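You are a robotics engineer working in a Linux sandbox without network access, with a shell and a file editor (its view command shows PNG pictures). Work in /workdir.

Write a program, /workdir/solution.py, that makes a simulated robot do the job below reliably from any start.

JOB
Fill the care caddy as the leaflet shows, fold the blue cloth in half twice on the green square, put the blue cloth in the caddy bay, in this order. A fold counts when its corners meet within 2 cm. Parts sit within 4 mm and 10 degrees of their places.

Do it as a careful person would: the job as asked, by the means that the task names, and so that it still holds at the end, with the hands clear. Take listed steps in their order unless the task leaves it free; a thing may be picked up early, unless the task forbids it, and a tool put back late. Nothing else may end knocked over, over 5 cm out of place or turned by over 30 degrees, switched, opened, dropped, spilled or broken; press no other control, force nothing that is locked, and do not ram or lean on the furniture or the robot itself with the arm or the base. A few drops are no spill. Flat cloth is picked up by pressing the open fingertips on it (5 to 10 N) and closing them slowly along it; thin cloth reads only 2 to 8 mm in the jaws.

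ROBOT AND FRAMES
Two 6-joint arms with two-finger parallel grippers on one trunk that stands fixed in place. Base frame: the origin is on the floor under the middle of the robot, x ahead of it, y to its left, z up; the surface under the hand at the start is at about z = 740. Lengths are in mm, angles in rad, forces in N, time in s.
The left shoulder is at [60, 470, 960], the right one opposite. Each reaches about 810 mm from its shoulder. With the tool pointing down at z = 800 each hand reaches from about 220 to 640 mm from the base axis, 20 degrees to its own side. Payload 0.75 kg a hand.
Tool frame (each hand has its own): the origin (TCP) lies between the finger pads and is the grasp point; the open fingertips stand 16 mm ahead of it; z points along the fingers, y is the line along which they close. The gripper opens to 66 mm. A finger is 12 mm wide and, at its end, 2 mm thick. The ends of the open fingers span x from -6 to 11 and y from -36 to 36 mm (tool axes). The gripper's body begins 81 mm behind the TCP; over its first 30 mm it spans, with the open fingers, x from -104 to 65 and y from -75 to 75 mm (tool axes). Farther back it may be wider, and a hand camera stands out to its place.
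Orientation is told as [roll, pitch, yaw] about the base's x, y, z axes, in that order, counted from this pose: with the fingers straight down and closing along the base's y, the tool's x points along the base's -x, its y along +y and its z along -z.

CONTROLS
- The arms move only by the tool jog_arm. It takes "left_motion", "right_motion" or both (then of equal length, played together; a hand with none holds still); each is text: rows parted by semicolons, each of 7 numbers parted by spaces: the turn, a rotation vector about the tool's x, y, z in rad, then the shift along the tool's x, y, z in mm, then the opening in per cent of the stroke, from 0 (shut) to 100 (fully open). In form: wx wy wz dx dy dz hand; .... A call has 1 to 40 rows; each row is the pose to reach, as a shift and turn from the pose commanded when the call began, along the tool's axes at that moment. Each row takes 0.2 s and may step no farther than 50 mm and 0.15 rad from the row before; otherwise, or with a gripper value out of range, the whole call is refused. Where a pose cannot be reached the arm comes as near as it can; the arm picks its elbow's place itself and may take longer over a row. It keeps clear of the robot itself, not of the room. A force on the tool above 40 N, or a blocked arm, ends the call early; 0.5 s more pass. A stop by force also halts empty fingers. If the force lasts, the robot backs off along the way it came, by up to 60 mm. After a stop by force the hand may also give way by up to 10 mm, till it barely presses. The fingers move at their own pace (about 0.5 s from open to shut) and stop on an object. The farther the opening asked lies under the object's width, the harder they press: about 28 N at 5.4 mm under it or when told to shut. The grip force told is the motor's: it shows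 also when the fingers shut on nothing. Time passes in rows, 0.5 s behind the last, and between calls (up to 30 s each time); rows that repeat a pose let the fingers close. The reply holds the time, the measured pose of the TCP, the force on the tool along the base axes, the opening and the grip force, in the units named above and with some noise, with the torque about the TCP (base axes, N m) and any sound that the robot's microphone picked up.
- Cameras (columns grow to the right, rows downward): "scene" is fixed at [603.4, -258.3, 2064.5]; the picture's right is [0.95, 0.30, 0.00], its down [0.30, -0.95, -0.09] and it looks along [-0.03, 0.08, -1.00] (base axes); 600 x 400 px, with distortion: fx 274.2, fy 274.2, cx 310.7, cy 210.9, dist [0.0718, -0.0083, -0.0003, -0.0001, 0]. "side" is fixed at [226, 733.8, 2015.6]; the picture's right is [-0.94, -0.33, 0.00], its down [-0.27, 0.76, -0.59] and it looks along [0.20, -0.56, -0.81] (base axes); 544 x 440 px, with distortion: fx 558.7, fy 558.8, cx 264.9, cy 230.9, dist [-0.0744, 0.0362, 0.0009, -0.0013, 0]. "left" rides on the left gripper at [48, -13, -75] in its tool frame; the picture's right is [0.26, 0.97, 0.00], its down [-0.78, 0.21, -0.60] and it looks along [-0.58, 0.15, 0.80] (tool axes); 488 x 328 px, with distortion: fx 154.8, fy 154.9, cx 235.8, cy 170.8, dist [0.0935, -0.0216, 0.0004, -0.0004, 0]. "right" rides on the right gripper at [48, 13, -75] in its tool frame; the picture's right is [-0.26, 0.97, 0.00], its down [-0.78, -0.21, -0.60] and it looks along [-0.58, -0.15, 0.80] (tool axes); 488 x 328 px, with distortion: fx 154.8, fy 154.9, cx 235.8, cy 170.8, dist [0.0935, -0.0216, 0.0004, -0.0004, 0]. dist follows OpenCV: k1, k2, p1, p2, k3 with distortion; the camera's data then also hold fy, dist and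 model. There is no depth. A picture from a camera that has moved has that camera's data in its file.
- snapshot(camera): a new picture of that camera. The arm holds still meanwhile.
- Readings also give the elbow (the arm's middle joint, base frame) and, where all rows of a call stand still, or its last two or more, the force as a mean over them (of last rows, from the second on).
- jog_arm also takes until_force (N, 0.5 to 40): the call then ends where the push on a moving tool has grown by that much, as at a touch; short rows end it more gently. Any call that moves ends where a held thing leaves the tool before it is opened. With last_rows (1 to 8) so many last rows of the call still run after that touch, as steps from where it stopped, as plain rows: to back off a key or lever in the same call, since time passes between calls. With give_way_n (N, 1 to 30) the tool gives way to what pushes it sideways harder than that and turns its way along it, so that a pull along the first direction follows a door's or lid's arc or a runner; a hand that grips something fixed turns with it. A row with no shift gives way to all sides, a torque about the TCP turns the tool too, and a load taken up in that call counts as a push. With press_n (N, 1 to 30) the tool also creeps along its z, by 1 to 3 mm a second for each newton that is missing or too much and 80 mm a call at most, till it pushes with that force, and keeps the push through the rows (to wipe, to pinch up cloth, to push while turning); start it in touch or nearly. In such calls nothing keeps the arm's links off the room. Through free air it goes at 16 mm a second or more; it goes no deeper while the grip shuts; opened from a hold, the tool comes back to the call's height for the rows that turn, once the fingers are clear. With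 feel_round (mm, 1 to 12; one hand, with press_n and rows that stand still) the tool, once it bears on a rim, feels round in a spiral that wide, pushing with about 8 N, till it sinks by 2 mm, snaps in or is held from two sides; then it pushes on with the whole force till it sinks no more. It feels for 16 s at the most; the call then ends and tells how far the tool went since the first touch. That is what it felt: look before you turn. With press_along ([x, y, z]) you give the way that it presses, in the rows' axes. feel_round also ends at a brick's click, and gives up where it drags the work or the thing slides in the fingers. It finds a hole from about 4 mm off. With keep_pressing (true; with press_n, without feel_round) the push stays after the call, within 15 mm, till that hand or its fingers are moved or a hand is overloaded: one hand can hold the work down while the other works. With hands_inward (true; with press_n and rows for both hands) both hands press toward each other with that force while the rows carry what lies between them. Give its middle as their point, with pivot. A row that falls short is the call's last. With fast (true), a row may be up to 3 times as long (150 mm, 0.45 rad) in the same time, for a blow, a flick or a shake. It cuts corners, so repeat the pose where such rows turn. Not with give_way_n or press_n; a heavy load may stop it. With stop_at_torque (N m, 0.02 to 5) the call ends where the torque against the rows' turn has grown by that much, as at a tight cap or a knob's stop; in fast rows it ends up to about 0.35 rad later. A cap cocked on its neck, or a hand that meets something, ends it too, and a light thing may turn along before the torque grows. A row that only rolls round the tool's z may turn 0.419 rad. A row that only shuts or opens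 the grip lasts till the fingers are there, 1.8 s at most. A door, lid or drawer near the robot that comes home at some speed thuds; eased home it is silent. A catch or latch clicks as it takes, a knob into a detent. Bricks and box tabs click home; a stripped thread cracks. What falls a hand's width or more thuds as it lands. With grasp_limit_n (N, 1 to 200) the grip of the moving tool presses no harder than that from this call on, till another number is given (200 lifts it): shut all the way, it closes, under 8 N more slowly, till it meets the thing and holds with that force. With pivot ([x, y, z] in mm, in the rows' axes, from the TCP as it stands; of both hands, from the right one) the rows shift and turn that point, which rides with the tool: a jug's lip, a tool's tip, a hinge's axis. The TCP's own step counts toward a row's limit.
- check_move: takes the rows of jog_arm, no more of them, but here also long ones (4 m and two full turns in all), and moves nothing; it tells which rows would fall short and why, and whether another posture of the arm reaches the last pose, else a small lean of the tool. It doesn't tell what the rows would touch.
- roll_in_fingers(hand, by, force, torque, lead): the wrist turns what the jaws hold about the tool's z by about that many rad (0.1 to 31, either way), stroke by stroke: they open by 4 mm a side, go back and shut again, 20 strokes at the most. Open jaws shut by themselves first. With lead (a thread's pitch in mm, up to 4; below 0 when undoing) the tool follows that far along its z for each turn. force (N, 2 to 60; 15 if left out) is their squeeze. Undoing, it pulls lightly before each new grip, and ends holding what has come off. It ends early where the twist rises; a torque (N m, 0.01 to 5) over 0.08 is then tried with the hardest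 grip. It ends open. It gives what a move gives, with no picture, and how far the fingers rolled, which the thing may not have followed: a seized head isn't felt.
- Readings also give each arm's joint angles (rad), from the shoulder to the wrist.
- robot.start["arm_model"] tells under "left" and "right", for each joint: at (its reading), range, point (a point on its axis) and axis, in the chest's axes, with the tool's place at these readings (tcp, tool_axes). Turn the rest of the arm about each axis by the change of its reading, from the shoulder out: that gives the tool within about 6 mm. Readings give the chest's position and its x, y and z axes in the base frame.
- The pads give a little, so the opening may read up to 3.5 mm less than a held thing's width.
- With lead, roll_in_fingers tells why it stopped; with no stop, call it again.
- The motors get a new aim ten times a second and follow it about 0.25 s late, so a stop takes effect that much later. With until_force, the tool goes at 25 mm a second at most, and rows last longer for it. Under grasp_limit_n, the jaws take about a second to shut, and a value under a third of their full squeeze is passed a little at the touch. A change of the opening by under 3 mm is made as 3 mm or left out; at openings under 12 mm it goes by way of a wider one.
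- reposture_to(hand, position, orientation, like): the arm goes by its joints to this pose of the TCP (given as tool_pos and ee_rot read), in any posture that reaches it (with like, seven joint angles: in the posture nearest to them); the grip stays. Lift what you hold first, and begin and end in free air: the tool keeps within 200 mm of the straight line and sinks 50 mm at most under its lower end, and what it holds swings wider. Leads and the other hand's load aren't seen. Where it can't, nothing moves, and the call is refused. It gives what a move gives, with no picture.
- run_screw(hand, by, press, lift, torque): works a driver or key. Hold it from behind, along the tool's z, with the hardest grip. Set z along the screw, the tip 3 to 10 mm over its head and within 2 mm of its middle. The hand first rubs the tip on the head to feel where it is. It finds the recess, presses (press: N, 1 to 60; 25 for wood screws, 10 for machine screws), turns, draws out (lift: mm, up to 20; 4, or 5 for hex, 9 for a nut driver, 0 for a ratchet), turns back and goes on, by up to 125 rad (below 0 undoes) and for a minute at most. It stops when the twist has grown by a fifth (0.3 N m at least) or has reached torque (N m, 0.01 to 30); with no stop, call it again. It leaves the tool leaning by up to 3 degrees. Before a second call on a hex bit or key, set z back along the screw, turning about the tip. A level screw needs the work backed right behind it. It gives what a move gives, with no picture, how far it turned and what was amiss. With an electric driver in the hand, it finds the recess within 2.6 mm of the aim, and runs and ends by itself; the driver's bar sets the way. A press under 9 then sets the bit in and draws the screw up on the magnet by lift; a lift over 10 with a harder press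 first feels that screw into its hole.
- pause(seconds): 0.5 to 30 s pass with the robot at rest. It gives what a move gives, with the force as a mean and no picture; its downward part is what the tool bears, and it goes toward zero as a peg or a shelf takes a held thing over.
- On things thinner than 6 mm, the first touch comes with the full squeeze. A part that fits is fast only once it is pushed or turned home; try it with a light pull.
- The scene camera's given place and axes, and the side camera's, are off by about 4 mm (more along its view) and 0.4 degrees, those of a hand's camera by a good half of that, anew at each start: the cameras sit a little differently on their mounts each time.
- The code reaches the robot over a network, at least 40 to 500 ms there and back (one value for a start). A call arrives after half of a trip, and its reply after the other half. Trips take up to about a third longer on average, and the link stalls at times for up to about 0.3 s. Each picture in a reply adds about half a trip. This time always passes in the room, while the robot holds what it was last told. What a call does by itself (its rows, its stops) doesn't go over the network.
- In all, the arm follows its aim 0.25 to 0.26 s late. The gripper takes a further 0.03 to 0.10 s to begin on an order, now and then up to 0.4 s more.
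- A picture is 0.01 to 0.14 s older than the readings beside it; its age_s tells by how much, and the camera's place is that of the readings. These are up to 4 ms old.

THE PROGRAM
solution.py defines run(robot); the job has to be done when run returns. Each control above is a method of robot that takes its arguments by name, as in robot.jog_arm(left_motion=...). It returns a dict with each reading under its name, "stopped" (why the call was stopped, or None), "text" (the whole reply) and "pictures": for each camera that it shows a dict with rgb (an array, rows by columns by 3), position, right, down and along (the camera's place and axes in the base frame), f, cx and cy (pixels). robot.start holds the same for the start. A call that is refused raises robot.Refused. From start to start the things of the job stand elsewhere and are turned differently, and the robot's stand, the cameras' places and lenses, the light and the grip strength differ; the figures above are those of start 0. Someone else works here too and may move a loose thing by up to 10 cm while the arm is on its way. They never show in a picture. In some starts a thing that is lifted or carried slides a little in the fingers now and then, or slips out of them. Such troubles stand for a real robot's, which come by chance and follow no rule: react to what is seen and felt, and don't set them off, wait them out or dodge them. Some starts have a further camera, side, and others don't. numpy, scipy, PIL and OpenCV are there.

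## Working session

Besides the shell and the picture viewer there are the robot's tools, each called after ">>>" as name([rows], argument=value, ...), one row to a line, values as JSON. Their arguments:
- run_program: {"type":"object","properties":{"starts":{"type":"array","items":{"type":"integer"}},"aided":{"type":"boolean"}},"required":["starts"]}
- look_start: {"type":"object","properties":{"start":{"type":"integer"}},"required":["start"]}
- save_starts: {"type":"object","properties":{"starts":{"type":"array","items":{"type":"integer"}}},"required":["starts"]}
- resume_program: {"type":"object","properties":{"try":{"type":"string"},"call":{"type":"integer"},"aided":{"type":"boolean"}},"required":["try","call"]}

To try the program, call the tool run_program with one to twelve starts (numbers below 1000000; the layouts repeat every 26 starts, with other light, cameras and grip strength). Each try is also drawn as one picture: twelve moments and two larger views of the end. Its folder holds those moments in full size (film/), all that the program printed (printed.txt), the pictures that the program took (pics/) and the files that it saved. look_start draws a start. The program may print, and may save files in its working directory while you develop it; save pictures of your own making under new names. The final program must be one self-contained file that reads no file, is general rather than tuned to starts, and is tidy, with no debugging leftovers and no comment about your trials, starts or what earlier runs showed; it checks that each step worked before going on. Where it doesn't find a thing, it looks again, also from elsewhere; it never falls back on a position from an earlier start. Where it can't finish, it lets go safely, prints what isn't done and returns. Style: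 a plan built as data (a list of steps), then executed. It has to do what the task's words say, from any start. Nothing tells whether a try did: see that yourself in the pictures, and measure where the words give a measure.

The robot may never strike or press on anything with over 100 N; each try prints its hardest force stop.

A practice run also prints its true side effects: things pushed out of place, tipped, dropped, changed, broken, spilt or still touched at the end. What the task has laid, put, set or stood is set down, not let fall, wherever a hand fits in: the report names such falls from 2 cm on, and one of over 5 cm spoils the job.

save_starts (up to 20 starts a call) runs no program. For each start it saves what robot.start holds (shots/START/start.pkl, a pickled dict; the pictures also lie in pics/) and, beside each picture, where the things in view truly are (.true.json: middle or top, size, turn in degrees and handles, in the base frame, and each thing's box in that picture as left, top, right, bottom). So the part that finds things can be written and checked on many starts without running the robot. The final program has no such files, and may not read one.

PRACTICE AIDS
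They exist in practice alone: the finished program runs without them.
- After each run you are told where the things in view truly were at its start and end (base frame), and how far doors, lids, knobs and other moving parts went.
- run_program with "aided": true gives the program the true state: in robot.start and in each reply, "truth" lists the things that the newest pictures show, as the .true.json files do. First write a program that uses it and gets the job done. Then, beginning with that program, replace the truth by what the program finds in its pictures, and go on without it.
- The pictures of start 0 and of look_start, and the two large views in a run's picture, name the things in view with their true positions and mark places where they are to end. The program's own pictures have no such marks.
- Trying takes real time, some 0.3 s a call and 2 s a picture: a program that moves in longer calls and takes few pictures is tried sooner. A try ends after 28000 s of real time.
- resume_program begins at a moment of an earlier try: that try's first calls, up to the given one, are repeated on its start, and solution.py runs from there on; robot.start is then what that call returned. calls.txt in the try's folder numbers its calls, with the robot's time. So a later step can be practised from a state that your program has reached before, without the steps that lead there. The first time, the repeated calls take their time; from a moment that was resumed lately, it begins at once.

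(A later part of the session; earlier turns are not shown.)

View /workdir/v/a.png

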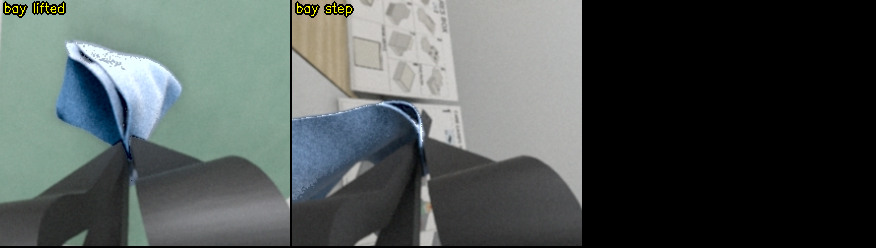

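```bash
cd /workdir; ls; ls src dev exp sim; wc -l src/*; tail -5 v/8a.txt v/8b.txt; ps aux | grep o8 | head
```

```text
__pycache__
build.py
dev
env.sh
exp
lib.py
model16.pkl
model2.pkl
mont.py
old
pics
runs
shots
sim
solution.py
src
start0
summ.py
t.py
v
dev:
__pycache__
calview.py
clothlib.py
filllib.py
fit_shapes.py
fold.py
kin.py
logpics.py
recal.py
replay.py
t_cam.py
t_parts.py
t_plan.py
view.py
wrap.py

exp:
cloth1.py
cloth10.py
cloth11.py
cloth12.py
cloth13.py
cloth14.py
cloth15.py
cloth16.py
cloth17.py
cloth2.py
cloth3.py
cloth4.py
cloth5.py
cloth6.py
cloth7.py
cloth8.py
cloth9.py
feel.py
fill1.py
fold1.py
fold2.py
fold3.py
model.py
survey1.py

sim:
cloth.py
cma.py
ep044.pkl
ep2.pkl
episodes.pkl
episodes.py
fit.py
fit2.py
fit3.pkl
fit3.py
fold.py
g.py
jit.py
o1.py
o1_corner.pkl
o2.pkl
o2.py
o3.pkl
o3.py
o4.py
o4H.pkl
o4S.pkl
o5.py
o5one.pkl
o5two.pkl
o6.py
o6mid.pkl
o6quarter.pkl
o7.py
o7a.pkl
o7b.pkl
o8.py
o8a.pkl
o8b.pkl
par2.pkl
pool1.pkl
pool1.py
pool2.pkl
pool3.pkl
real.py
s1.py
t1.py
t2.py
t3.py
t4.py
t5.py
u1.pkl
u1.py
w1.py
w2.py

src:
00_head.py
10_geometry.py
20_arm.py
25_gripper.py
30_picture.py
40_calibration.py
50_parts.py
55_bench.py
60_handling.py
65_filling.py
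   24 src/00_head.py
   83 src/10_geometry.py
  231 src/20_arm.py
   70 src/25_gripper.py
  195 src/30_picture.py
  256 src/40_calibration.py
  190 src/50_parts.py
  111 src/55_bench.py
  134 src/60_handling.py
  191 src/65_filling.py
 1485 total
agent     8191  0.0  0.0   4320  2664 ?        S    01:57   0:00 grep o8tail: option used in invalid context -- 5
```

```bash
cd /workdir; cat dev/fold.py; cat exp/fold1.py; cat exp/fold2.py; cat exp/fold3.py; cat build.py
```

```text
from dev.view import *
import pickle,os
TIP=np.array([2,0,16.])
def flat(v): return unit(np.asarray(v,float)*[1,1,0])
def near(a,b): return b+(a-b+180)%360-180
def ri(a): return np.round(a).astype(int).tolist()
def tipped(w,flip):
    """w: x, y, z of the fingertips, bearing of the closing line, lean of the tool's back towards that bearing"""
    axes=turn(level(w[3]+90)*np.radians(w[4]))@tool_pose((0,0,0),w[3]+90,0,180*flip)[:3,:3]
    return pose(w[:3]-axes@TIP,axes)
def polyline(ws,f):
    ws=np.array(ws); t=np.cumsum([0]+[max(norm(b[:3]-a[:3]),norm(b[3:]-a[3:])*1.5,1) for a,b in zip(ws,ws[1:])]); t/=t[-1]
    return lambda u: tipped(np.array([np.interp(u,t,v) for v in ws.T]),f)
def world(fr,w,ref):
    o,x,y=fr; sg=np.sign(np.cross(x,y)[2]); return np.r_[(o+w[0]*x+w[1]*y)[:2],TABLE+w[2],near(bearing(x)+sg*w[3],ref),w[4]]
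def rel(fr,c): o,x,y=fr; return ri(np.array([(c-o)@x,(c-o)@y,c[...,2]-TABLE]).T)
def enh(im):
    l=cv2.cvtColor(im,cv2.COLOR_BGR2LAB).astype(np.float32); b=(im[...,0].astype(int)-im[...,1])>20
    if b.sum()>100: m=np.median(l[...,0][b]); l[...,0]=np.where(b,(l[...,0]-m)*3+140,l[...,0])
    return cv2.cvtColor(l.clip(0,255).astype(np.uint8),cv2.COLOR_LAB2BGR)
class Lab:
    def __init__(s,robot,ck=None):
        s.robot=robot; s.shots=[]; s.data=[]; s.start=int(os.getcwd().split('start')[-1])
        if ck: s.b,s.off,s.order=robot.restore(ck); s.b.robot=s.b.left.robot=s.b.right.robot=robot
        else:
            s.b=Bench(robot); s.b.calibrate(); s.b.use(s.b.right); park(s.b.left); s.order=None
            s.off=(s.b.square[:3,3]-robot.truth['green square']['top'])*[1,1,0]
        s.R=s.b.right; sq=s.b.square[:3,3]; s.centre=np.array([max(sq[0]-125,450),min(sq[1]+115,-480),TABLE])
    def ck(s,name=''): s.robot.checkpoint((s.b,s.off,s.order),name)
    @property
    def truth(s): return s.robot.truth['blue cloth']
    def known(s): return np.array(s.truth['own_corners'])+s.off
    def now(s,tag=''):
        p=s.R.look(); c=s.known(); s.shots.append((tag,p,None,c,s.truth['top_z'])); s.data.append(('see',c)); return c
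    def over(s,tag,at=None):
        R=s.R; at=s.known().mean(0) if at is None else at; R.opening=66; rise(R,830); R.swing(tool_pose([at[0]-25,at[1]-10,1060],0,-5)); c=s.now(tag); p=s.shots[-1][1]
        xr,yr=(at[0]-190,at[0]+190),(at[1]-190,at[1]+190); im=enh(top(p,xr,yr,2))
        for k,q in enumerate(c): cv2.circle(im,top_px(q,xr,yr,2),2,(0,0,255),1)
        s.shots[-1]=(tag,p,label(im,f'{s.start} {tag}'),c,s.truth['top_z']); return c
    def tip(s): return apply(s.R.tool,TIP)
    def flip_for(s,ws):
        R=s.R
        def worst(f):
            way=polyline(ws,f); T=[way(u) for u in np.linspace(0,1,41)]; J=np.array([R.joints_for(t) for t in T])
            return min(min(map(R.slack,T)),30)-abs(J[:,5]).max()-1000*(abs(np.diff(J,axis=0)).max()>1.2)
        f=max((0,1),key=worst); return f,worst(f)
    def press(s,T,W,force,lean=.4):
        R=s.R; R.opening=W; R.swing(shifted(T,[0,0,35])); R.line(T,90); R.settle(T,TIP,(2.5,lean),3); R.set_opening(W,8,press_n=force)
    def take(s,c,inw,f,inner=34,outer=-10,tilt=2,force=7):
        R=s.R; W=inner-outer; T=tipped(np.r_[(c+(outer+W/2)*inw)[:2],TABLE+8+abs(tilt),bearing(inw),-tilt],f)
        s.press(T,W,force); S=R.command; t=np.arange(1,11)/10; s.info='in %.0f'%((s.tip()-c)@inw+W/2)
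        R.jog([R.backward(shifted(S,inw*W/2*min(1,u+.1)*1.15)) for u in t],W*(1-t),press_n=force)
        s.data.append(('take',s.tip(),inw,R.width)); return R.width>.8
    def go(s,ws,f,speed):
        ws=[np.r_[s.tip(),ws[0][3:]],*ws[1:]]; ok=s.R.trace(polyline(ws,f),speed); s.data.append(('go',np.array(ws),speed,s.tip())); return ok
    def let_go(s,opening=30):
        R=s.R; s.data.append(('free',s.tip())); R.set_opening(opening,1); R.line(shifted(R.tool,-60*R.tool[:3,2]),80)
    def carry(s,c0,inw,frame,W,tag,speed=85,last=85,track=True,steps=False,**grip):
        R=s.R; fr=frame(s.known()); ws=[np.r_[c0+grip.get('inner',34)*inw,bearing(inw),-grip.get('tilt',2)]]
        for w in W: ws.append(world(fr,w,ws[-1][3]))
        f,sl=s.flip_for(ws); ok=s.take(c0,inw,f,**grip); s.w=R.width; s.sl=sl
        if not ok: print(' ',tag,'EMPTY',R.width); s.let_go(40); return None
        if track:
            for k in range(len(ws)-3) if steps else []: s.go(ws[k:k+2],f,speed); print('     ',rel(fr,s.now(tag+' step')[s.order]))
            s.go(ws[-3:-1] if steps else ws[:-1],f,speed); c=s.now(tag+' high'); print('  ',tag,s.info,'w',s.w,R.width,'slack %.0f'%sl,'high',rel(fr,c[s.order]))
            e=world(frame(c),W[-1],ws[-2][3]); s.go([ws[-2],e],f,last); R.settle(tipped(e,f),TIP,(2,3),2)
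            c=s.now(tag+' held'); print('    tip',rel(fr,s.tip()),'held',rel(fr,c[s.order]))
        else: s.go(ws,f,speed)
        s.let_go(); c=s.over(tag); print('    end',rel(fr,c[s.order]),'top',s.truth['top_z']-TABLE); return c
    def slide(s,p,q,closing,turn_by):
        R=s.R; ws=[np.r_[p[:2],TABLE+9,closing,0],np.r_[q[:2],TABLE+9,closing+turn_by,0]]; f,_=s.flip_for(ws); s.press(tipped(ws[0],f),60,5,.6)
        R.line(at_height(tipped(ws[1],f),R.tool[2,3]),60,press_n=5); R.lift(800,100)
    def onto_square(s):
        s.robot.snapshot(camera='scene'); c=s.known()
        for k in range(3):
            mid=c.mean(0); yaw=(bearing(c[0]-c[1])+45)%90-45; d=(s.centre-mid)*[1,1,0]
            if norm(d)<25 and abs(yaw)<8: break
            if norm(d)<25: d=level(-90)
            lead=max((yaw+90*j for j in range(4)),key=lambda a:level(a)@d)
            s.slide(mid+100*level(lead),s.centre+100*level(lead-yaw),lead+90,-yaw); c=s.over('slid',s.centre)
        s.data.append(('flat',c)); return c
    def name(s):
        c=s.known(); far=np.argsort(-c[:,0]); A,B=sorted(far[:2],key=lambda k:-c[k,1]); D,C=sorted(far[2:],key=lambda k:-c[k,1]); s.order=[A,D,B,C]; return c
    def frame1(s,c):
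        A,D,B,C=s.order; y=flat(c[D]-c[C]); return (c[C]+c[D])/2*[1,1,0]+[0,0,TABLE],np.cross(y,UP),y
    def gaps1(s):
        A,D,B,C=s.order; c=s.known(); o,x,y=s.frame1(c); return [ri([d@x,d@y]) for d in(c[A]-c[D],c[B]-c[C])]
    def first(s,W,tag='one',**kw):
        for t in range(2):
            c=s.name(); A,D,B,C=s.order; c=s.carry(c[A],flat(c[C]-c[A]),s.frame1,W,tag,**kw)
            if c is not None: return c
            s.over('again')
    def second(s,W,tag='two',t_edge=0,**kw):
        A,D,B,C=s.order
        for t in range(2):
            c=s.known(); u=flat(c[D]-c[C]); v=np.cross(u,UP); inw=unit(v-u); fr=lambda c:((c[B]+c[C])/2*[1,1,0]+[0,0,TABLE],u,v)
            if t_edge: inw=-u
            c=s.carry((c[A]+c[D])/2+t_edge*v,inw,fr,W,tag,**{'inner':44,'outer':-16,'tilt':4,**kw})
            if c is not None: return c
            s.over('again')
    def spread(s): c=s.known(); return np.linalg.norm(c[:,None,:2]-c[None,:,:2],axis=2).max()
    def stray(s):
        """the corner that is out of a flat square, and where it belongs"""
        c=s.known(); opts=[]
        for k in range(4):
            a,o,b=c[(k+1)%4],c[(k+2)%4],c[(k+3)%4]; opts.append((abs(norm(a-o)-279)+abs(norm(b-o)-279)+abs(norm(a-b)-394),k,a+b-o))
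        return min(opts,key=lambda t:t[0])
    def unfold(s):
        A,D,B,C=s.order; c=s.known(); o,x,y=s.frame1(c)
        s.carry(c[A],unit(x-y),s.frame1,[[65,-9,141,342,2],[188,12,86,319,-12],[244,0,101,384,3],[300,150,30,415,3]],'undo',129,track=False,tilt=0)
        for k in range(3):
            bad,j,home=s.stray(); c=s.known(); d=(home-c[j])*[1,1,0]
            if bad<40 and norm(d)<18 and s.truth['top_z']<TABLE+14: return True
            if bad>70 or norm(d)<18: return False
            n=unit(d); out=flat(home-c[(j+2)%4]); inw=-(out-2*(out@n)*n); fr=(c[j]*[1,1,0]+[0,0,TABLE],n,np.cross(UP,n)); L=norm(d); a=bearing(inw)-bearing(n); e=near(bearing(out)-bearing(n),a)
            s.carry(c[j],inw,lambda c:fr,[[L*.3,0,30+L*.35,a,0],[L*.7,0,30+L*.35,e,0],[L-10*np.cos(np.radians(e)),-10*np.sin(np.radians(e)),18,e,10]],'fix',110,track=False,tilt=0 if c[j,2]>TABLE+2 else 2)
        return False
    def save(s):
        ims=[t[2] for t in s.shots if t[2] is not None]; ims and grid(ims,6,'shots.png'); pickle.dump((s.shots,s.data),open('shots.pkl','wb'))
def run_lab(f,ck=None):
    def run(robot):
        lab=Lab(robot,ck(int(os.getcwd().split('start')[-1])) if callable(ck) else ck)
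        try: f(lab)
        finally: lab.save()
    return run
def variant(first): return int(os.path.basename(os.getcwd())[:3])-first
def sheet(pattern,want,cols=6,out='/workdir/v/a.png',sc=1,limit=36):
    import glob
    ims=[t[2] for r in sorted(glob.glob(f'/workdir/runs/{pattern}/shots.pkl')) for t in pickle.load(open(r,'rb'))[0] if t[2] is not None and t[0].startswith(want)]
    grid(ims[:limit],cols,out,sc)

def strip(run,want,cols=4,out='/workdir/v/a.png',sc=1):
    ims=[]
    for r in run:
        for t in pickle.load(open(f'/workdir/runs/{r}/shots.pkl','rb'))[0]:
            if t[0].startswith(want): ims.append(cv2.resize(t[2],(246,246)) if t[2] is not None else label(cv2.resize(enh(bgr(t[1]))[:250,60:430],(364,246),interpolation=cv2.INTER_AREA)[:,40:330],t[0]))
    grid(ims,cols,out,sc)
def transfer(s,inner=46,outer=-16,tilt=7,steps=True,touch=88,hang=172,end=(-62,22),speed=70):
    R=s.R; b=s.b; c=s.known(); t=s.truth; mid=np.array(t['centre'])+s.off; tip=c.mean(0); inw=flat(mid-tip)
    bay=apply(b.caddy,[*BAY_CENTRE[:2],FLOOR-DECK]); d=flat(apply(b.caddy,[1,1,0])-b.caddy[:3,3]); a=near(bearing(d),bearing(inw))
    def way(p,least=0):
        for lean in range(least,95,3):
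            w=np.r_[p,a,-lean]
            if R.slack(tipped(w,0))>4 or R.slack(tipped(w,1))>4: return w
        return w
    ws=[np.r_[tip+inner*inw,bearing(inw),-tilt],np.r_[tip+inw*100+UP*130,bearing(inw),-10],np.r_[tip+inw*150+UP*215,a,-20],way(bay+d*touch+UP*(hang+45),25),way(bay+d*touch+UP*hang,25)]
    for u in(.33,.66,1): ws.append(way(bay+d*(touch+(end[0]-touch)*u)+UP*(hang+(end[1]-hang)*u),20))
    f,sl=s.flip_for(ws); ok=s.take(tip,inw,f,inner,outer,tilt); print('  take',s.info,R.width,'slack %.0f'%sl,[round(w[4]) for w in ws]); fr=(bay,d,np.cross(UP,d))
    if not ok: return s.let_go()
    s.go(ws[:2],f,90); c=s.now('bay lifted'); print('    ',R.width,ri(c-s.tip()))
    s.go(ws[1:5],f,120)
    for k in range(4,7):
        if steps or k==6: c=s.now('bay step'); print('    ',R.width,'tip',rel(fr,s.tip()),rel(fr,c))
        s.go(ws[k:k+2],f,speed)
    c=s.now('bay held'); print('    ',R.width,'tip',rel(fr,s.tip()),rel(fr,c)); s.let_go(); rise(R)
    p=b.view(R,bay,height=TRAVEL+60)[0]; c=s.known(); xr,yr=(bay[0]-140,bay[0]+140),(bay[1]-140,bay[1]+140); im=top(p,xr,yr,1.1,FLOOR+10)
    for q in c: cv2.circle(im,top_px(q,xr,yr,1.1),2,(0,0,255),1)
    s.shots.append(('bay',p,label(im,f'{s.start} bay'),c,s.truth['top_z'])); s.data.append(('see',c))
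    print('bay spread %.0f'%s.spread(),ri(c-bay),'outline',ri(np.array(s.truth['corners'])[:,:2]+s.off[:2]-bay[:2]),s.truth['top_z']-FLOOR,s.truth['lies_open'])
from dev.fold import *
P={'S':([[114,-6,102,141,-11],[-35,-29,69,198,-13],[21,34,140,228,4],[33,109,74,127,-20],[13,118,24,131,12]],170),
'H':([[192,73,118,212,11],[75,-42,119,222,-12],[-14,-6,152,179,2],[18,100,83,140,20],[19,127,19,122,17]],80),
'M':([[140,5,87,205,0],[20,-25,95,205,-15],[30,40,140,190,0],[40,112,80,135,0],[18,124,18,128,20]],110)}
def main(s):
    s.onto_square(); s.ck('flat')
    for t in range(6):
        n='SHM'[(t+s.start)%3]; W,speed=P[n]; s.first(W,'one'+n,speed=speed); s.ck('one'); print(n,s.order[0],s.gaps1(),s.truth['top_z']-TABLE)
        if t==5 or not s.unfold(): break
        s.onto_square()
run=run_lab(main)
from dev.fold import *
import glob
def main(s):
    VERBOSE[0]=True
    if variant(45)==0: s.second([[210,60,90,145,0],[130,110,100,165,0],[50,100,80,195,0],[35,50,60,215,0],[24,24,22,225,15]],steps=True)
    else: s.second([[225,45,80,180,0],[140,55,125,180,0],[55,55,90,180,0],[35,48,60,180,0],[28,45,22,180,15]],t_edge=45,inner=34,outer=-12,steps=True)
    s.ck('two'); print(s.spread())
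run=run_lab(main,lambda st:sorted(glob.glob(f'/workdir/runs/044_start{st}/ck_*'))[1])
from dev.fold import *
def main(s):
    VERBOSE[0]=True; transfer(s); s.ck('bay')
run=run_lab(main,'/workdir/runs/045_start5/ck_0082.pkl')
"""build.py [exp.py]: write lib.py (all of src); solution.py is the clean program, or a dev runner if an experiment is given."""
import sys,glob
src=''.join(open(f).read() for f in sorted(glob.glob('/workdir/src/*.py'))).rstrip()+'\n'
open('/workdir/lib.py','w').write(src)
if len(sys.argv)>1:
    src="import sys\nsys.path.insert(0,'/workdir')\nfrom lib import *\nfrom dev.wrap import *\n"+open(sys.argv[1]).read()+'\n\nrun=recorded(run)\n'
open('/workdir/solution.py','w').write(src)
```

```bash
cd /workdir; cat src/00_head.py src/10_geometry.py src/20_arm.py src/25_gripper.py
```

```text
"""Fill the care caddy, fold the blue cloth twice on the green square and lay it in the caddy's bay.

Lengths are in mm and poses are 4 x 4 matrices in the base frame, unless a name says otherwise.
"""
import copy
import itertools
from dataclasses import dataclass, field

import cv2
import numpy as np
from scipy import ndimage
from scipy.optimize import least_squares
from scipy.spatial.transform import Rotation

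TABLE = 740.0                     # height of the table top
DECK = TABLE + 20                 # height of the caddy's top face
FLOOR = TABLE + 4                 # height of the floor of its bay and pockets
UP = np.array([0.0, 0.0, 1.0])


class Trouble(Exception):
    """A step did not work out."""


# ---------------------------------------------------------------- geometry

def turn(vector):
    return cv2.Rodrigues(np.asarray(vector, float))[0]


def turn_vector(matrix):
    return Rotation.from_matrix(matrix[:3, :3]).as_rotvec()


def pose(point=(0, 0, 0), axes=None):
    result = np.eye(4)
    result[:3, 3] = point
    if axes is not None:
        result[:3, :3] = axes
    return result


def flat_pose(x, y, yaw, z=TABLE):
    return pose([x, y, z], turn([0, 0, yaw]))


def inverse(frame):
    return pose(-frame[:3, :3].T @ frame[:3, 3], frame[:3, :3].T)


def apply(frame, points):
    return np.asarray(points, float) @ frame[:3, :3].T + frame[:3, 3]


def shifted(frame, shift):
    return pose(frame[:3, 3] + shift, frame[:3, :3])


def at_height(frame, height):
    return shifted(frame, (height - frame[2, 3]) * UP)


def carried(tool, before, after, point=(0, 0, 0)):
    """The tool's pose once the frame it holds has that point and its z axis as in the other frame, by the least turn."""
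    across = np.cross(before[:3, 2], after[:3, 2])
    swing = turn(unit(across) * np.arctan2(norm(across), before[:3, 2] @ after[:3, 2]))
    return pose(apply(after, point), swing) @ shifted(tool, -apply(before, point))


def blend(first, second, share):
    axes = turn(share * turn_vector(second[:3, :3] @ first[:3, :3].T)) @ first[:3, :3]
    return pose(first[:3, 3] + share * (second[:3, 3] - first[:3, 3]), axes)


def unit(vectors):
    vectors = np.asarray(vectors, float)
    return vectors / np.maximum(np.linalg.norm(vectors, axis=-1, keepdims=True), 1e-9)


def norm(vector):
    return float(np.linalg.norm(vector))


def bearing(vector):
    """Direction of a vector seen from above, in degrees."""
    return float(np.degrees(np.arctan2(vector[1], vector[0])))


def level(degrees):
    """The horizontal unit vector with that bearing."""
    return np.array([np.cos(np.radians(degrees)), np.sin(np.radians(degrees)), 0.0])


def circle(count):
    angles = np.arange(count) * 2 * np.pi / count
    return np.c_[np.cos(angles), np.sin(angles), np.zeros(count)]


FINGERS_DOWN = np.diag([-1.0, 1.0, -1.0])


def tool_pose(point, heading, tilt=0.0, spin=0.0):
    """Fingers down, then leaning by tilt towards the heading and spun about themselves (degrees)."""
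    axes = Rotation.from_euler("ZYZ", [heading, -tilt, spin], degrees=True).as_matrix()
    return pose(point, axes @ FINGERS_DOWN)


# ---------------------------------------------------------------- arms

UPPER_ARM, FOREARM, HAND = 305.85, 300.0, 199.7
UPPER_ARM_RISE = 1.3748           # elevation of the upper arm at joint reading zero
STROKE = 66.0                     # opening of the gripper
JOINTS = [0, 1, 3, 4, 5, 6]       # the robot lists a seventh joint that does not move
SAG = np.radians([0.0, -0.22, -0.17, 0.0, 0.0, 0.0])        # how far a joint's aim has to lead it,
FRICTION = np.radians([0.17, 0.55, 0.3, 0.3, 0.2, 0.28])    # for its load and in the way it moves
AGILITY = np.radians([0.3, 0.07, 0.14, 0.8, 0.8, 0.8])      # how much of a fine correction each joint takes on
MAX_ROWS = 40


class Arm:
    """One arm: its kinematics, the errors of its readings, and its motions in true coordinates."""

    def __init__(self, robot, name):
        self.robot, self.name = robot, name
        self.sign = 1 if name == "right" else -1
        model = robot.start["arm_model"][name]
        self.shoulder = np.round(robot.start["chest position"], -1) + model["point"][1]
        self.limits = np.array(model["range"])[JOINTS]
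        self.errors = np.zeros(15)      # joint offsets, shift of the base, shift and turn of the camera
        self.opening, self.snapped = STROKE, False
        self.drag = 4.0                 # what friction alone reads as an upward force while the tool sinks
        self.white = white_of(robot.start["pictures"][name]["rgb"])
        self.take_readings(robot.start)
        self.command, self.doubt = self.reading, 0.2
        self.mount = self.told_mount = inverse(self.reading) @ camera_pose(robot.start["pictures"][name])

    def take_readings(self, reply):
        axes = Rotation.from_euler("xyz", reply[f"{self.name}_ee_rot"]).as_matrix() @ FINGERS_DOWN
        self.reading = pose(reply[f"{self.name}_tool_pos"], axes)
        self.joints = np.array(reply[f"{self.name}_joint angles"])[JOINTS]
        self.width = reply[f"{self.name}_gripper_width"]
        self.force = np.array(reply[f"{self.name}_contact_force"])
        self.reply = reply

    def forward(self, joints):
        """The pose of the tool of a faultless arm at these joint angles."""
        sign = self.sign
        axes = turn([0, 0, sign * joints[0]])
        wrist = self.shoulder + axes @ turn([0, joints[1] - UPPER_ARM_RISE, 0])[:, 0] * UPPER_ARM
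        axes = axes @ turn([0, joints[1] + joints[2] - np.pi / 2, 0])
        wrist = wrist + axes[:, 0] * FOREARM
        axes = axes @ turn([sign * joints[3], 0, 0]) @ turn([0, joints[4] + np.pi / 2, 0])
        axes = axes @ turn([0, 0, sign * joints[5]])
        return pose(wrist + axes[:, 2] * HAND, axes)

    def backward(self, tool):
        """The joint angles of a faultless arm for this pose, stretched out if it is too far."""
        wrist = tool[:3, 3] - HAND * tool[:3, 2] - self.shoulder
        heading = np.arctan2(wrist[1], wrist[0])
        span = np.clip(norm(wrist), 60, UPPER_ARM + FOREARM - 1)
        rise = np.arctan2(wrist[2], np.hypot(wrist[0], wrist[1]))
        upper = rise + np.arccos((UPPER_ARM ** 2 + span ** 2 - FOREARM ** 2) / (2 * UPPER_ARM * span))
        fore = rise - np.arccos((FOREARM ** 2 + span ** 2 - UPPER_ARM ** 2) / (2 * FOREARM * span))
        axes = turn([0, 0, heading]) @ turn([0, -fore, 0])
        along, side, above = axes.T @ tool[:3, 2]
        roll, pitch = np.arctan2(side, -above), np.arccos(np.clip(along, -1, 1))
        rest = (axes @ turn([roll, 0, 0]) @ turn([0, pitch + np.pi / 2, 0])).T @ tool[:3, 0]
        shoulder = UPPER_ARM_RISE - upper
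        return np.array([self.sign * heading, shoulder, np.pi / 2 - shoulder - fore,
                         self.sign * roll, pitch, self.sign * np.arctan2(rest[1], rest[0])])

    def true_pose(self, joints, errors=None):
        errors = self.errors if errors is None else errors
        return shifted(self.forward(joints + errors[:6]), errors[6:9])

    def corrected(self, reading, joints, errors=None):
        """Where the tool truly is when it is read at this pose."""
        return self.true_pose(joints, errors) @ inverse(self.forward(joints)) @ reading

    def true_mount(self, errors=None):
        errors = self.errors if errors is None else errors
        return pose(self.mount[:3, 3] + errors[9:12], turn(errors[12:15]) @ self.mount[:3, :3])

    def joints_for(self, tool):
        """The joint readings at which the tool truly has this pose."""
        return self.backward(shifted(tool, -self.errors[6:9])) - self.errors[:6]

    @property
    def tool(self):
        return self.corrected(self.reading, self.joints)

    def heading_to(self, point):
        return bearing(np.asarray(point)[:2] - self.shoulder[:2])

    def slack(self, tool):
        """How far this pose is inside the arm's comfortable range (mm, or as much at the joints)."""
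        joints = self.joints_for(tool)
        span = norm(tool[:3, 3] - HAND * tool[:3, 2] - self.shoulder - self.errors[6:9])
        room = min(np.min(joints - self.limits[:, 0]), np.min(self.limits[:, 1] - joints)) - 0.1
        wrist = min(joints[4] - 0.3, 2.2 - abs(joints[3]))
        return min(592 - span, 150 * min(room, wrist))

    def jog(self, path, openings=None, **options):
        """Send the arm through these joint readings, one for each row."""
        openings = [self.opening] * len(path) if openings is None else list(openings)
        for first in range(0, len(path), MAX_ROWS):
            rows, back = [], inverse(self.command)
            for joints, opening in zip(path[first:first + MAX_ROWS], openings[first:]):
                goal = self.forward(joints)
                step = back @ goal
                rows.append(" ".join(f"{v:.4f}" for v in
                                     (*turn_vector(step), *step[:3, 3], 100 * opening / STROKE)))
            self.take_readings(self.robot.jog_arm(**{f"{self.name}_motion": ";".join(rows)}, **options))
            self.opening = opening
            self.snapped |= any(sound in self.reply["text"] for sound in ("snap", "click"))
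            # Rows count from the robot's own aim, which it moves untold when it halts or presses.
            halted = self.reply["stopped"] or "out of reach" in self.reply["text"]
            self.command = self.reading if halted else goal
            if "press_n" in options and not halted:
                sunk = self.reading[2, 3] - 1.8 * options["press_n"] - goal[2, 3]
                along = goal[:3, :3] @ options.get("press_along", UP)
                self.command = shifted(goal, along * sunk / along[2])
            self.doubt = 1.0 if halted or "press_n" in options else self.doubt
            if halted:
                return False
        return True

    def aim(self):
        return self.backward(self.command)

    def free_move(self, way, speed):
        """A move through free air; how far it ends from its goal tells where the robot's aim has got to."""
        arrived = self.follow(way, speed)
        if arrived:
            miss = self.reading @ inverse(self.forward(way(1)))
            self.command = blend(self.command, miss @ self.command, self.doubt)
            self.doubt = max(self.doubt / (1 + self.doubt), 0.2)
        return arrived

    def follow(self, way, speed, keep_lead=False, **options):
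        """Move along way(0..1), which gives joint readings, easing in and out."""
        shares = np.linspace(0, 1, 41)
        samples = [self.forward(way(s)) for s in shares]
        times = np.cumsum([0] + [max(norm(b[:3, 3] - a[:3, 3]) / min(speed * 0.2, 44),
                                     norm(turn_vector(b @ inverse(a))) / 0.125, 1e-6)
                                 for a, b in zip(samples, samples[1:])])
        count = int(np.ceil(times[-1])) + 3
        pace = np.minimum(np.minimum(np.arange(1, count + 1), np.arange(count, 0, -1)) / 2.5, 1)
        first_lead, path = self.aim() - way(0), []
        for row, s in enumerate(np.interp(np.cumsum(pace) / pace.sum(), times / times[-1], shares)):
            moving = np.clip((way(s) - way(max(s - 0.1, 0))) / np.radians(0.1), -1, 1)
            taken_up = 0 if keep_lead else min((row + 1) / 4, 1)
            path.append(way(s) + (1 - taken_up) * first_lead + taken_up * (SAG + moving * FRICTION))
        return self.jog(path, **options)

    def arc(self, first, last):
        """The shortest way of the joints between two poses, lifted where it would dip under its ends."""
        start, goal, heights = self.joints_for(first), self.joints_for(last), (first[2, 3], last[2, 3])

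        def way(s):
            between = self.true_pose(start + s * (goal - start))
            return self.joints_for(shifted(between, UP * max(np.interp(s, (0, 1), heights) - between[2, 3], 0)))
        return way

    def swing(self, tool, speed=220):
        return self.free_move(self.arc(self.tool, tool), speed)

    def lift(self, height, speed=150):
        """Go straight up to a height."""
        tool = self.tool
        return self.free_move(lambda s: self.joints_for(shifted(tool, s * (height - tool[2, 3]) * UP)), speed)

    def trace(self, way, speed=150, **options):
        """Move the tool through the poses way(0..1), beginning where it is."""
        return self.follow(lambda s: self.joints_for(way(s)), speed, **options)

    def line(self, tool, speed=150, **options):
        start = self.tool
        return self.trace(lambda s: blend(start, tool, s), speed, **options)

    def creep(self, shift, speed=30, **options):
        """Go on by a short straight step with the joints loaded as they are."""
        return self.line(shifted(self.tool, shift), speed, keep_lead=True, **options)

    def miss(self, tool, point, allowed, at=None):
        """How far the tool is from a pose: a point of it seen from above, and its axes, in shares of what is allowed."""
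        at = self.tool if at is None else at
        across, lean = allowed
        return np.r_[(apply(tool, point) - apply(at, point))[:2] / across,
                     np.degrees(turn_vector(tool @ inverse(at))) / [lean, lean, 2.0]]

    def steer(self, tool, point, allowed, sink=0.0):
        """One step against the miss, and down by sink; the wrist, which sticks least, does the most."""
        here = self.true_pose(self.joints)
        slopes = np.array([self.miss(tool, point, allowed, here) -
                           self.miss(tool, point, allowed, self.true_pose(self.joints + 1e-3 * step))
                           for step in np.diag(AGILITY)]).T / 1e-3
        change = AGILITY * (slopes.T @ np.linalg.solve(slopes @ slopes.T + 0.1 * np.eye(5), self.miss(tool, point, allowed)))
        change *= 0.85 * min(1, np.radians(3) / np.abs(change).max())
        if sink:
            there = self.true_pose(self.joints + change)
            change = self.joints_for(shifted(there, (apply(here, point) - apply(there, point) - sink)[2] * UP)) - self.joints
        way = np.sign(change) * (np.abs(change) > np.radians(0.06))
        lead = self.aim() - self.joints
        return self.jog([self.aim() + change + way * np.clip(0.6 * FRICTION - way * (lead - SAG), 0, 1.5 * FRICTION)])

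    def settle(self, tool, point, allowed, tries=6):
        """Work off what friction leaves of the miss; allowed holds mm across and degrees of lean."""
        for _ in range(tries):
            miss = self.miss(tool, point, allowed)
            if max(norm(miss[:2]), norm(miss[2:4]), abs(miss[4])) < 1:
                return True
            self.steer(tool, point, allowed)
        return False

    def lower(self, tool, point, allowed, push=4.0, step=4.0):
        """Steer down to a pose in short steps, until it is reached, something snaps or it takes more than push (N)."""
        def gap():
            return (apply(self.tool, point) - apply(tool, point))[2]

        for _ in range(int(gap() / step + push / 2) + 6):
            before = gap()
            if before < 1.0 or self.snapped or not self.steer(tool, point, allowed, min(before, step)):
                return
            print("      step gap %.1f drag %.1f" % (gap(), self.drag), (apply(self.tool, point) - apply(tool, point))[:2], self.force)
            if before - gap() > 0.6 * step:
                self.drag += 0.25 * np.clip(self.force[2] - self.drag, -2, 2)
            elif self.force[2] > self.drag + push:
                return

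    def set_opening(self, opening, rows=1, **options):
        openings = np.linspace(self.opening, opening, rows + 1)[1:]
        return self.jog([self.aim()] * rows, openings, **options)

    def look(self):
        return Picture(self.robot.snapshot(camera=self.name)["pictures"][self.name], self)


# ---------------------------------------------------------------- the gripper's shape and what it must keep off

FINGERTIP = 16.0
FINGER_SECTIONS = np.array([      # in the tool frame: z, least x, greatest x, inner face, outer face
    (FINGERTIP, -4, 9, 0, 3), (-28, -17, 21, 2, 19), (-40, -23, 29, 3, 25), (-56, -25, 29, 4, 26),
    (-60, -19, 22, 4, 25), (-81, -19, 22, 4, 23)], float)


def finger_corners(width, side):
    """The four corners of each cross-section of one finger."""
    return np.array([[(x, side * (width / 2 + y), z) for x in (low, high) for y in (inner, outer)]
                     for z, low, high, inner, outer in FINGER_SECTIONS])


def finger_mask(picture):
    """Where the fingers hide the room from their hand's camera."""
    mask = np.zeros(picture.size, np.uint8)
    for side in (-1, 1):
        sections = picture.pixels(apply(picture.tool, finger_corners(picture.width, side)))
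        for pair in zip(sections, sections[1:]):
            cv2.fillConvexPoly(mask, cv2.convexHull(np.vstack(pair).round().astype(np.int32)), 255)
    return cv2.dilate(mask, np.ones((5, 5), np.uint8))


def box_points(*ranges, spacing=16):
    axes = [np.linspace(low, high, int((high - low) / spacing) + 2) for low, high in ranges]
    points = np.stack(np.meshgrid(*axes), -1).reshape(-1, 3)
    return points[np.any((points == points.min(0)) | (points == points.max(0)), 1)]


HAND_POINTS = np.vstack([box_points((-25, 27), (-75, 75), (-102, -81)),                 # rail
                         box_points((-40, 25), (-30, 30), (-200, -102), spacing=30),    # motor and wrist
                         box_points((40, 65), (-24, 24), (-95, -70)),                   # camera
                         box_points((-108, -55), (-22, 22), (-140, -95), spacing=22)])  # bracket


def finger_points(width):
    """Points on the outer faces and the edges of both fingers."""
    points = []
    for side in (-1, 1):
        corners = finger_corners(width, side)
        corners = np.concatenate([corners, corners[:, 1::2].mean(1, keepdims=True)], 1)
        for first, second in zip(corners, corners[1:]):
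            points += list(np.linspace(first, second, int((first[0, 2] - second[0, 2]) / 8) + 1, endpoint=False))
    return np.vstack(points)


@dataclass
class Block:
    """A box to keep off, or with round set an upright cylinder in its frame."""
    frame: np.ndarray
    half: tuple
    round: bool = False

    def distance(self, points):
        local = np.abs(apply(inverse(self.frame), points))
        if self.round:
            local = np.stack([np.hypot(local[..., 0], local[..., 1]), local[..., 2]], -1)
        beyond = local - self.half
        return np.linalg.norm(np.maximum(beyond, 0), axis=-1) + np.minimum(beyond.max(-1), 0)


def clearance(points, blocks):
    return min(float(block.distance(points).min()) for block in blocks)


ROBOT_BLOCKS = [Block(pose([0, 0, 600]), (195, 700, 250)),
                *(Block(pose([60, y, 900]), (125, 130), round=True) for y in (470, -470))]
```

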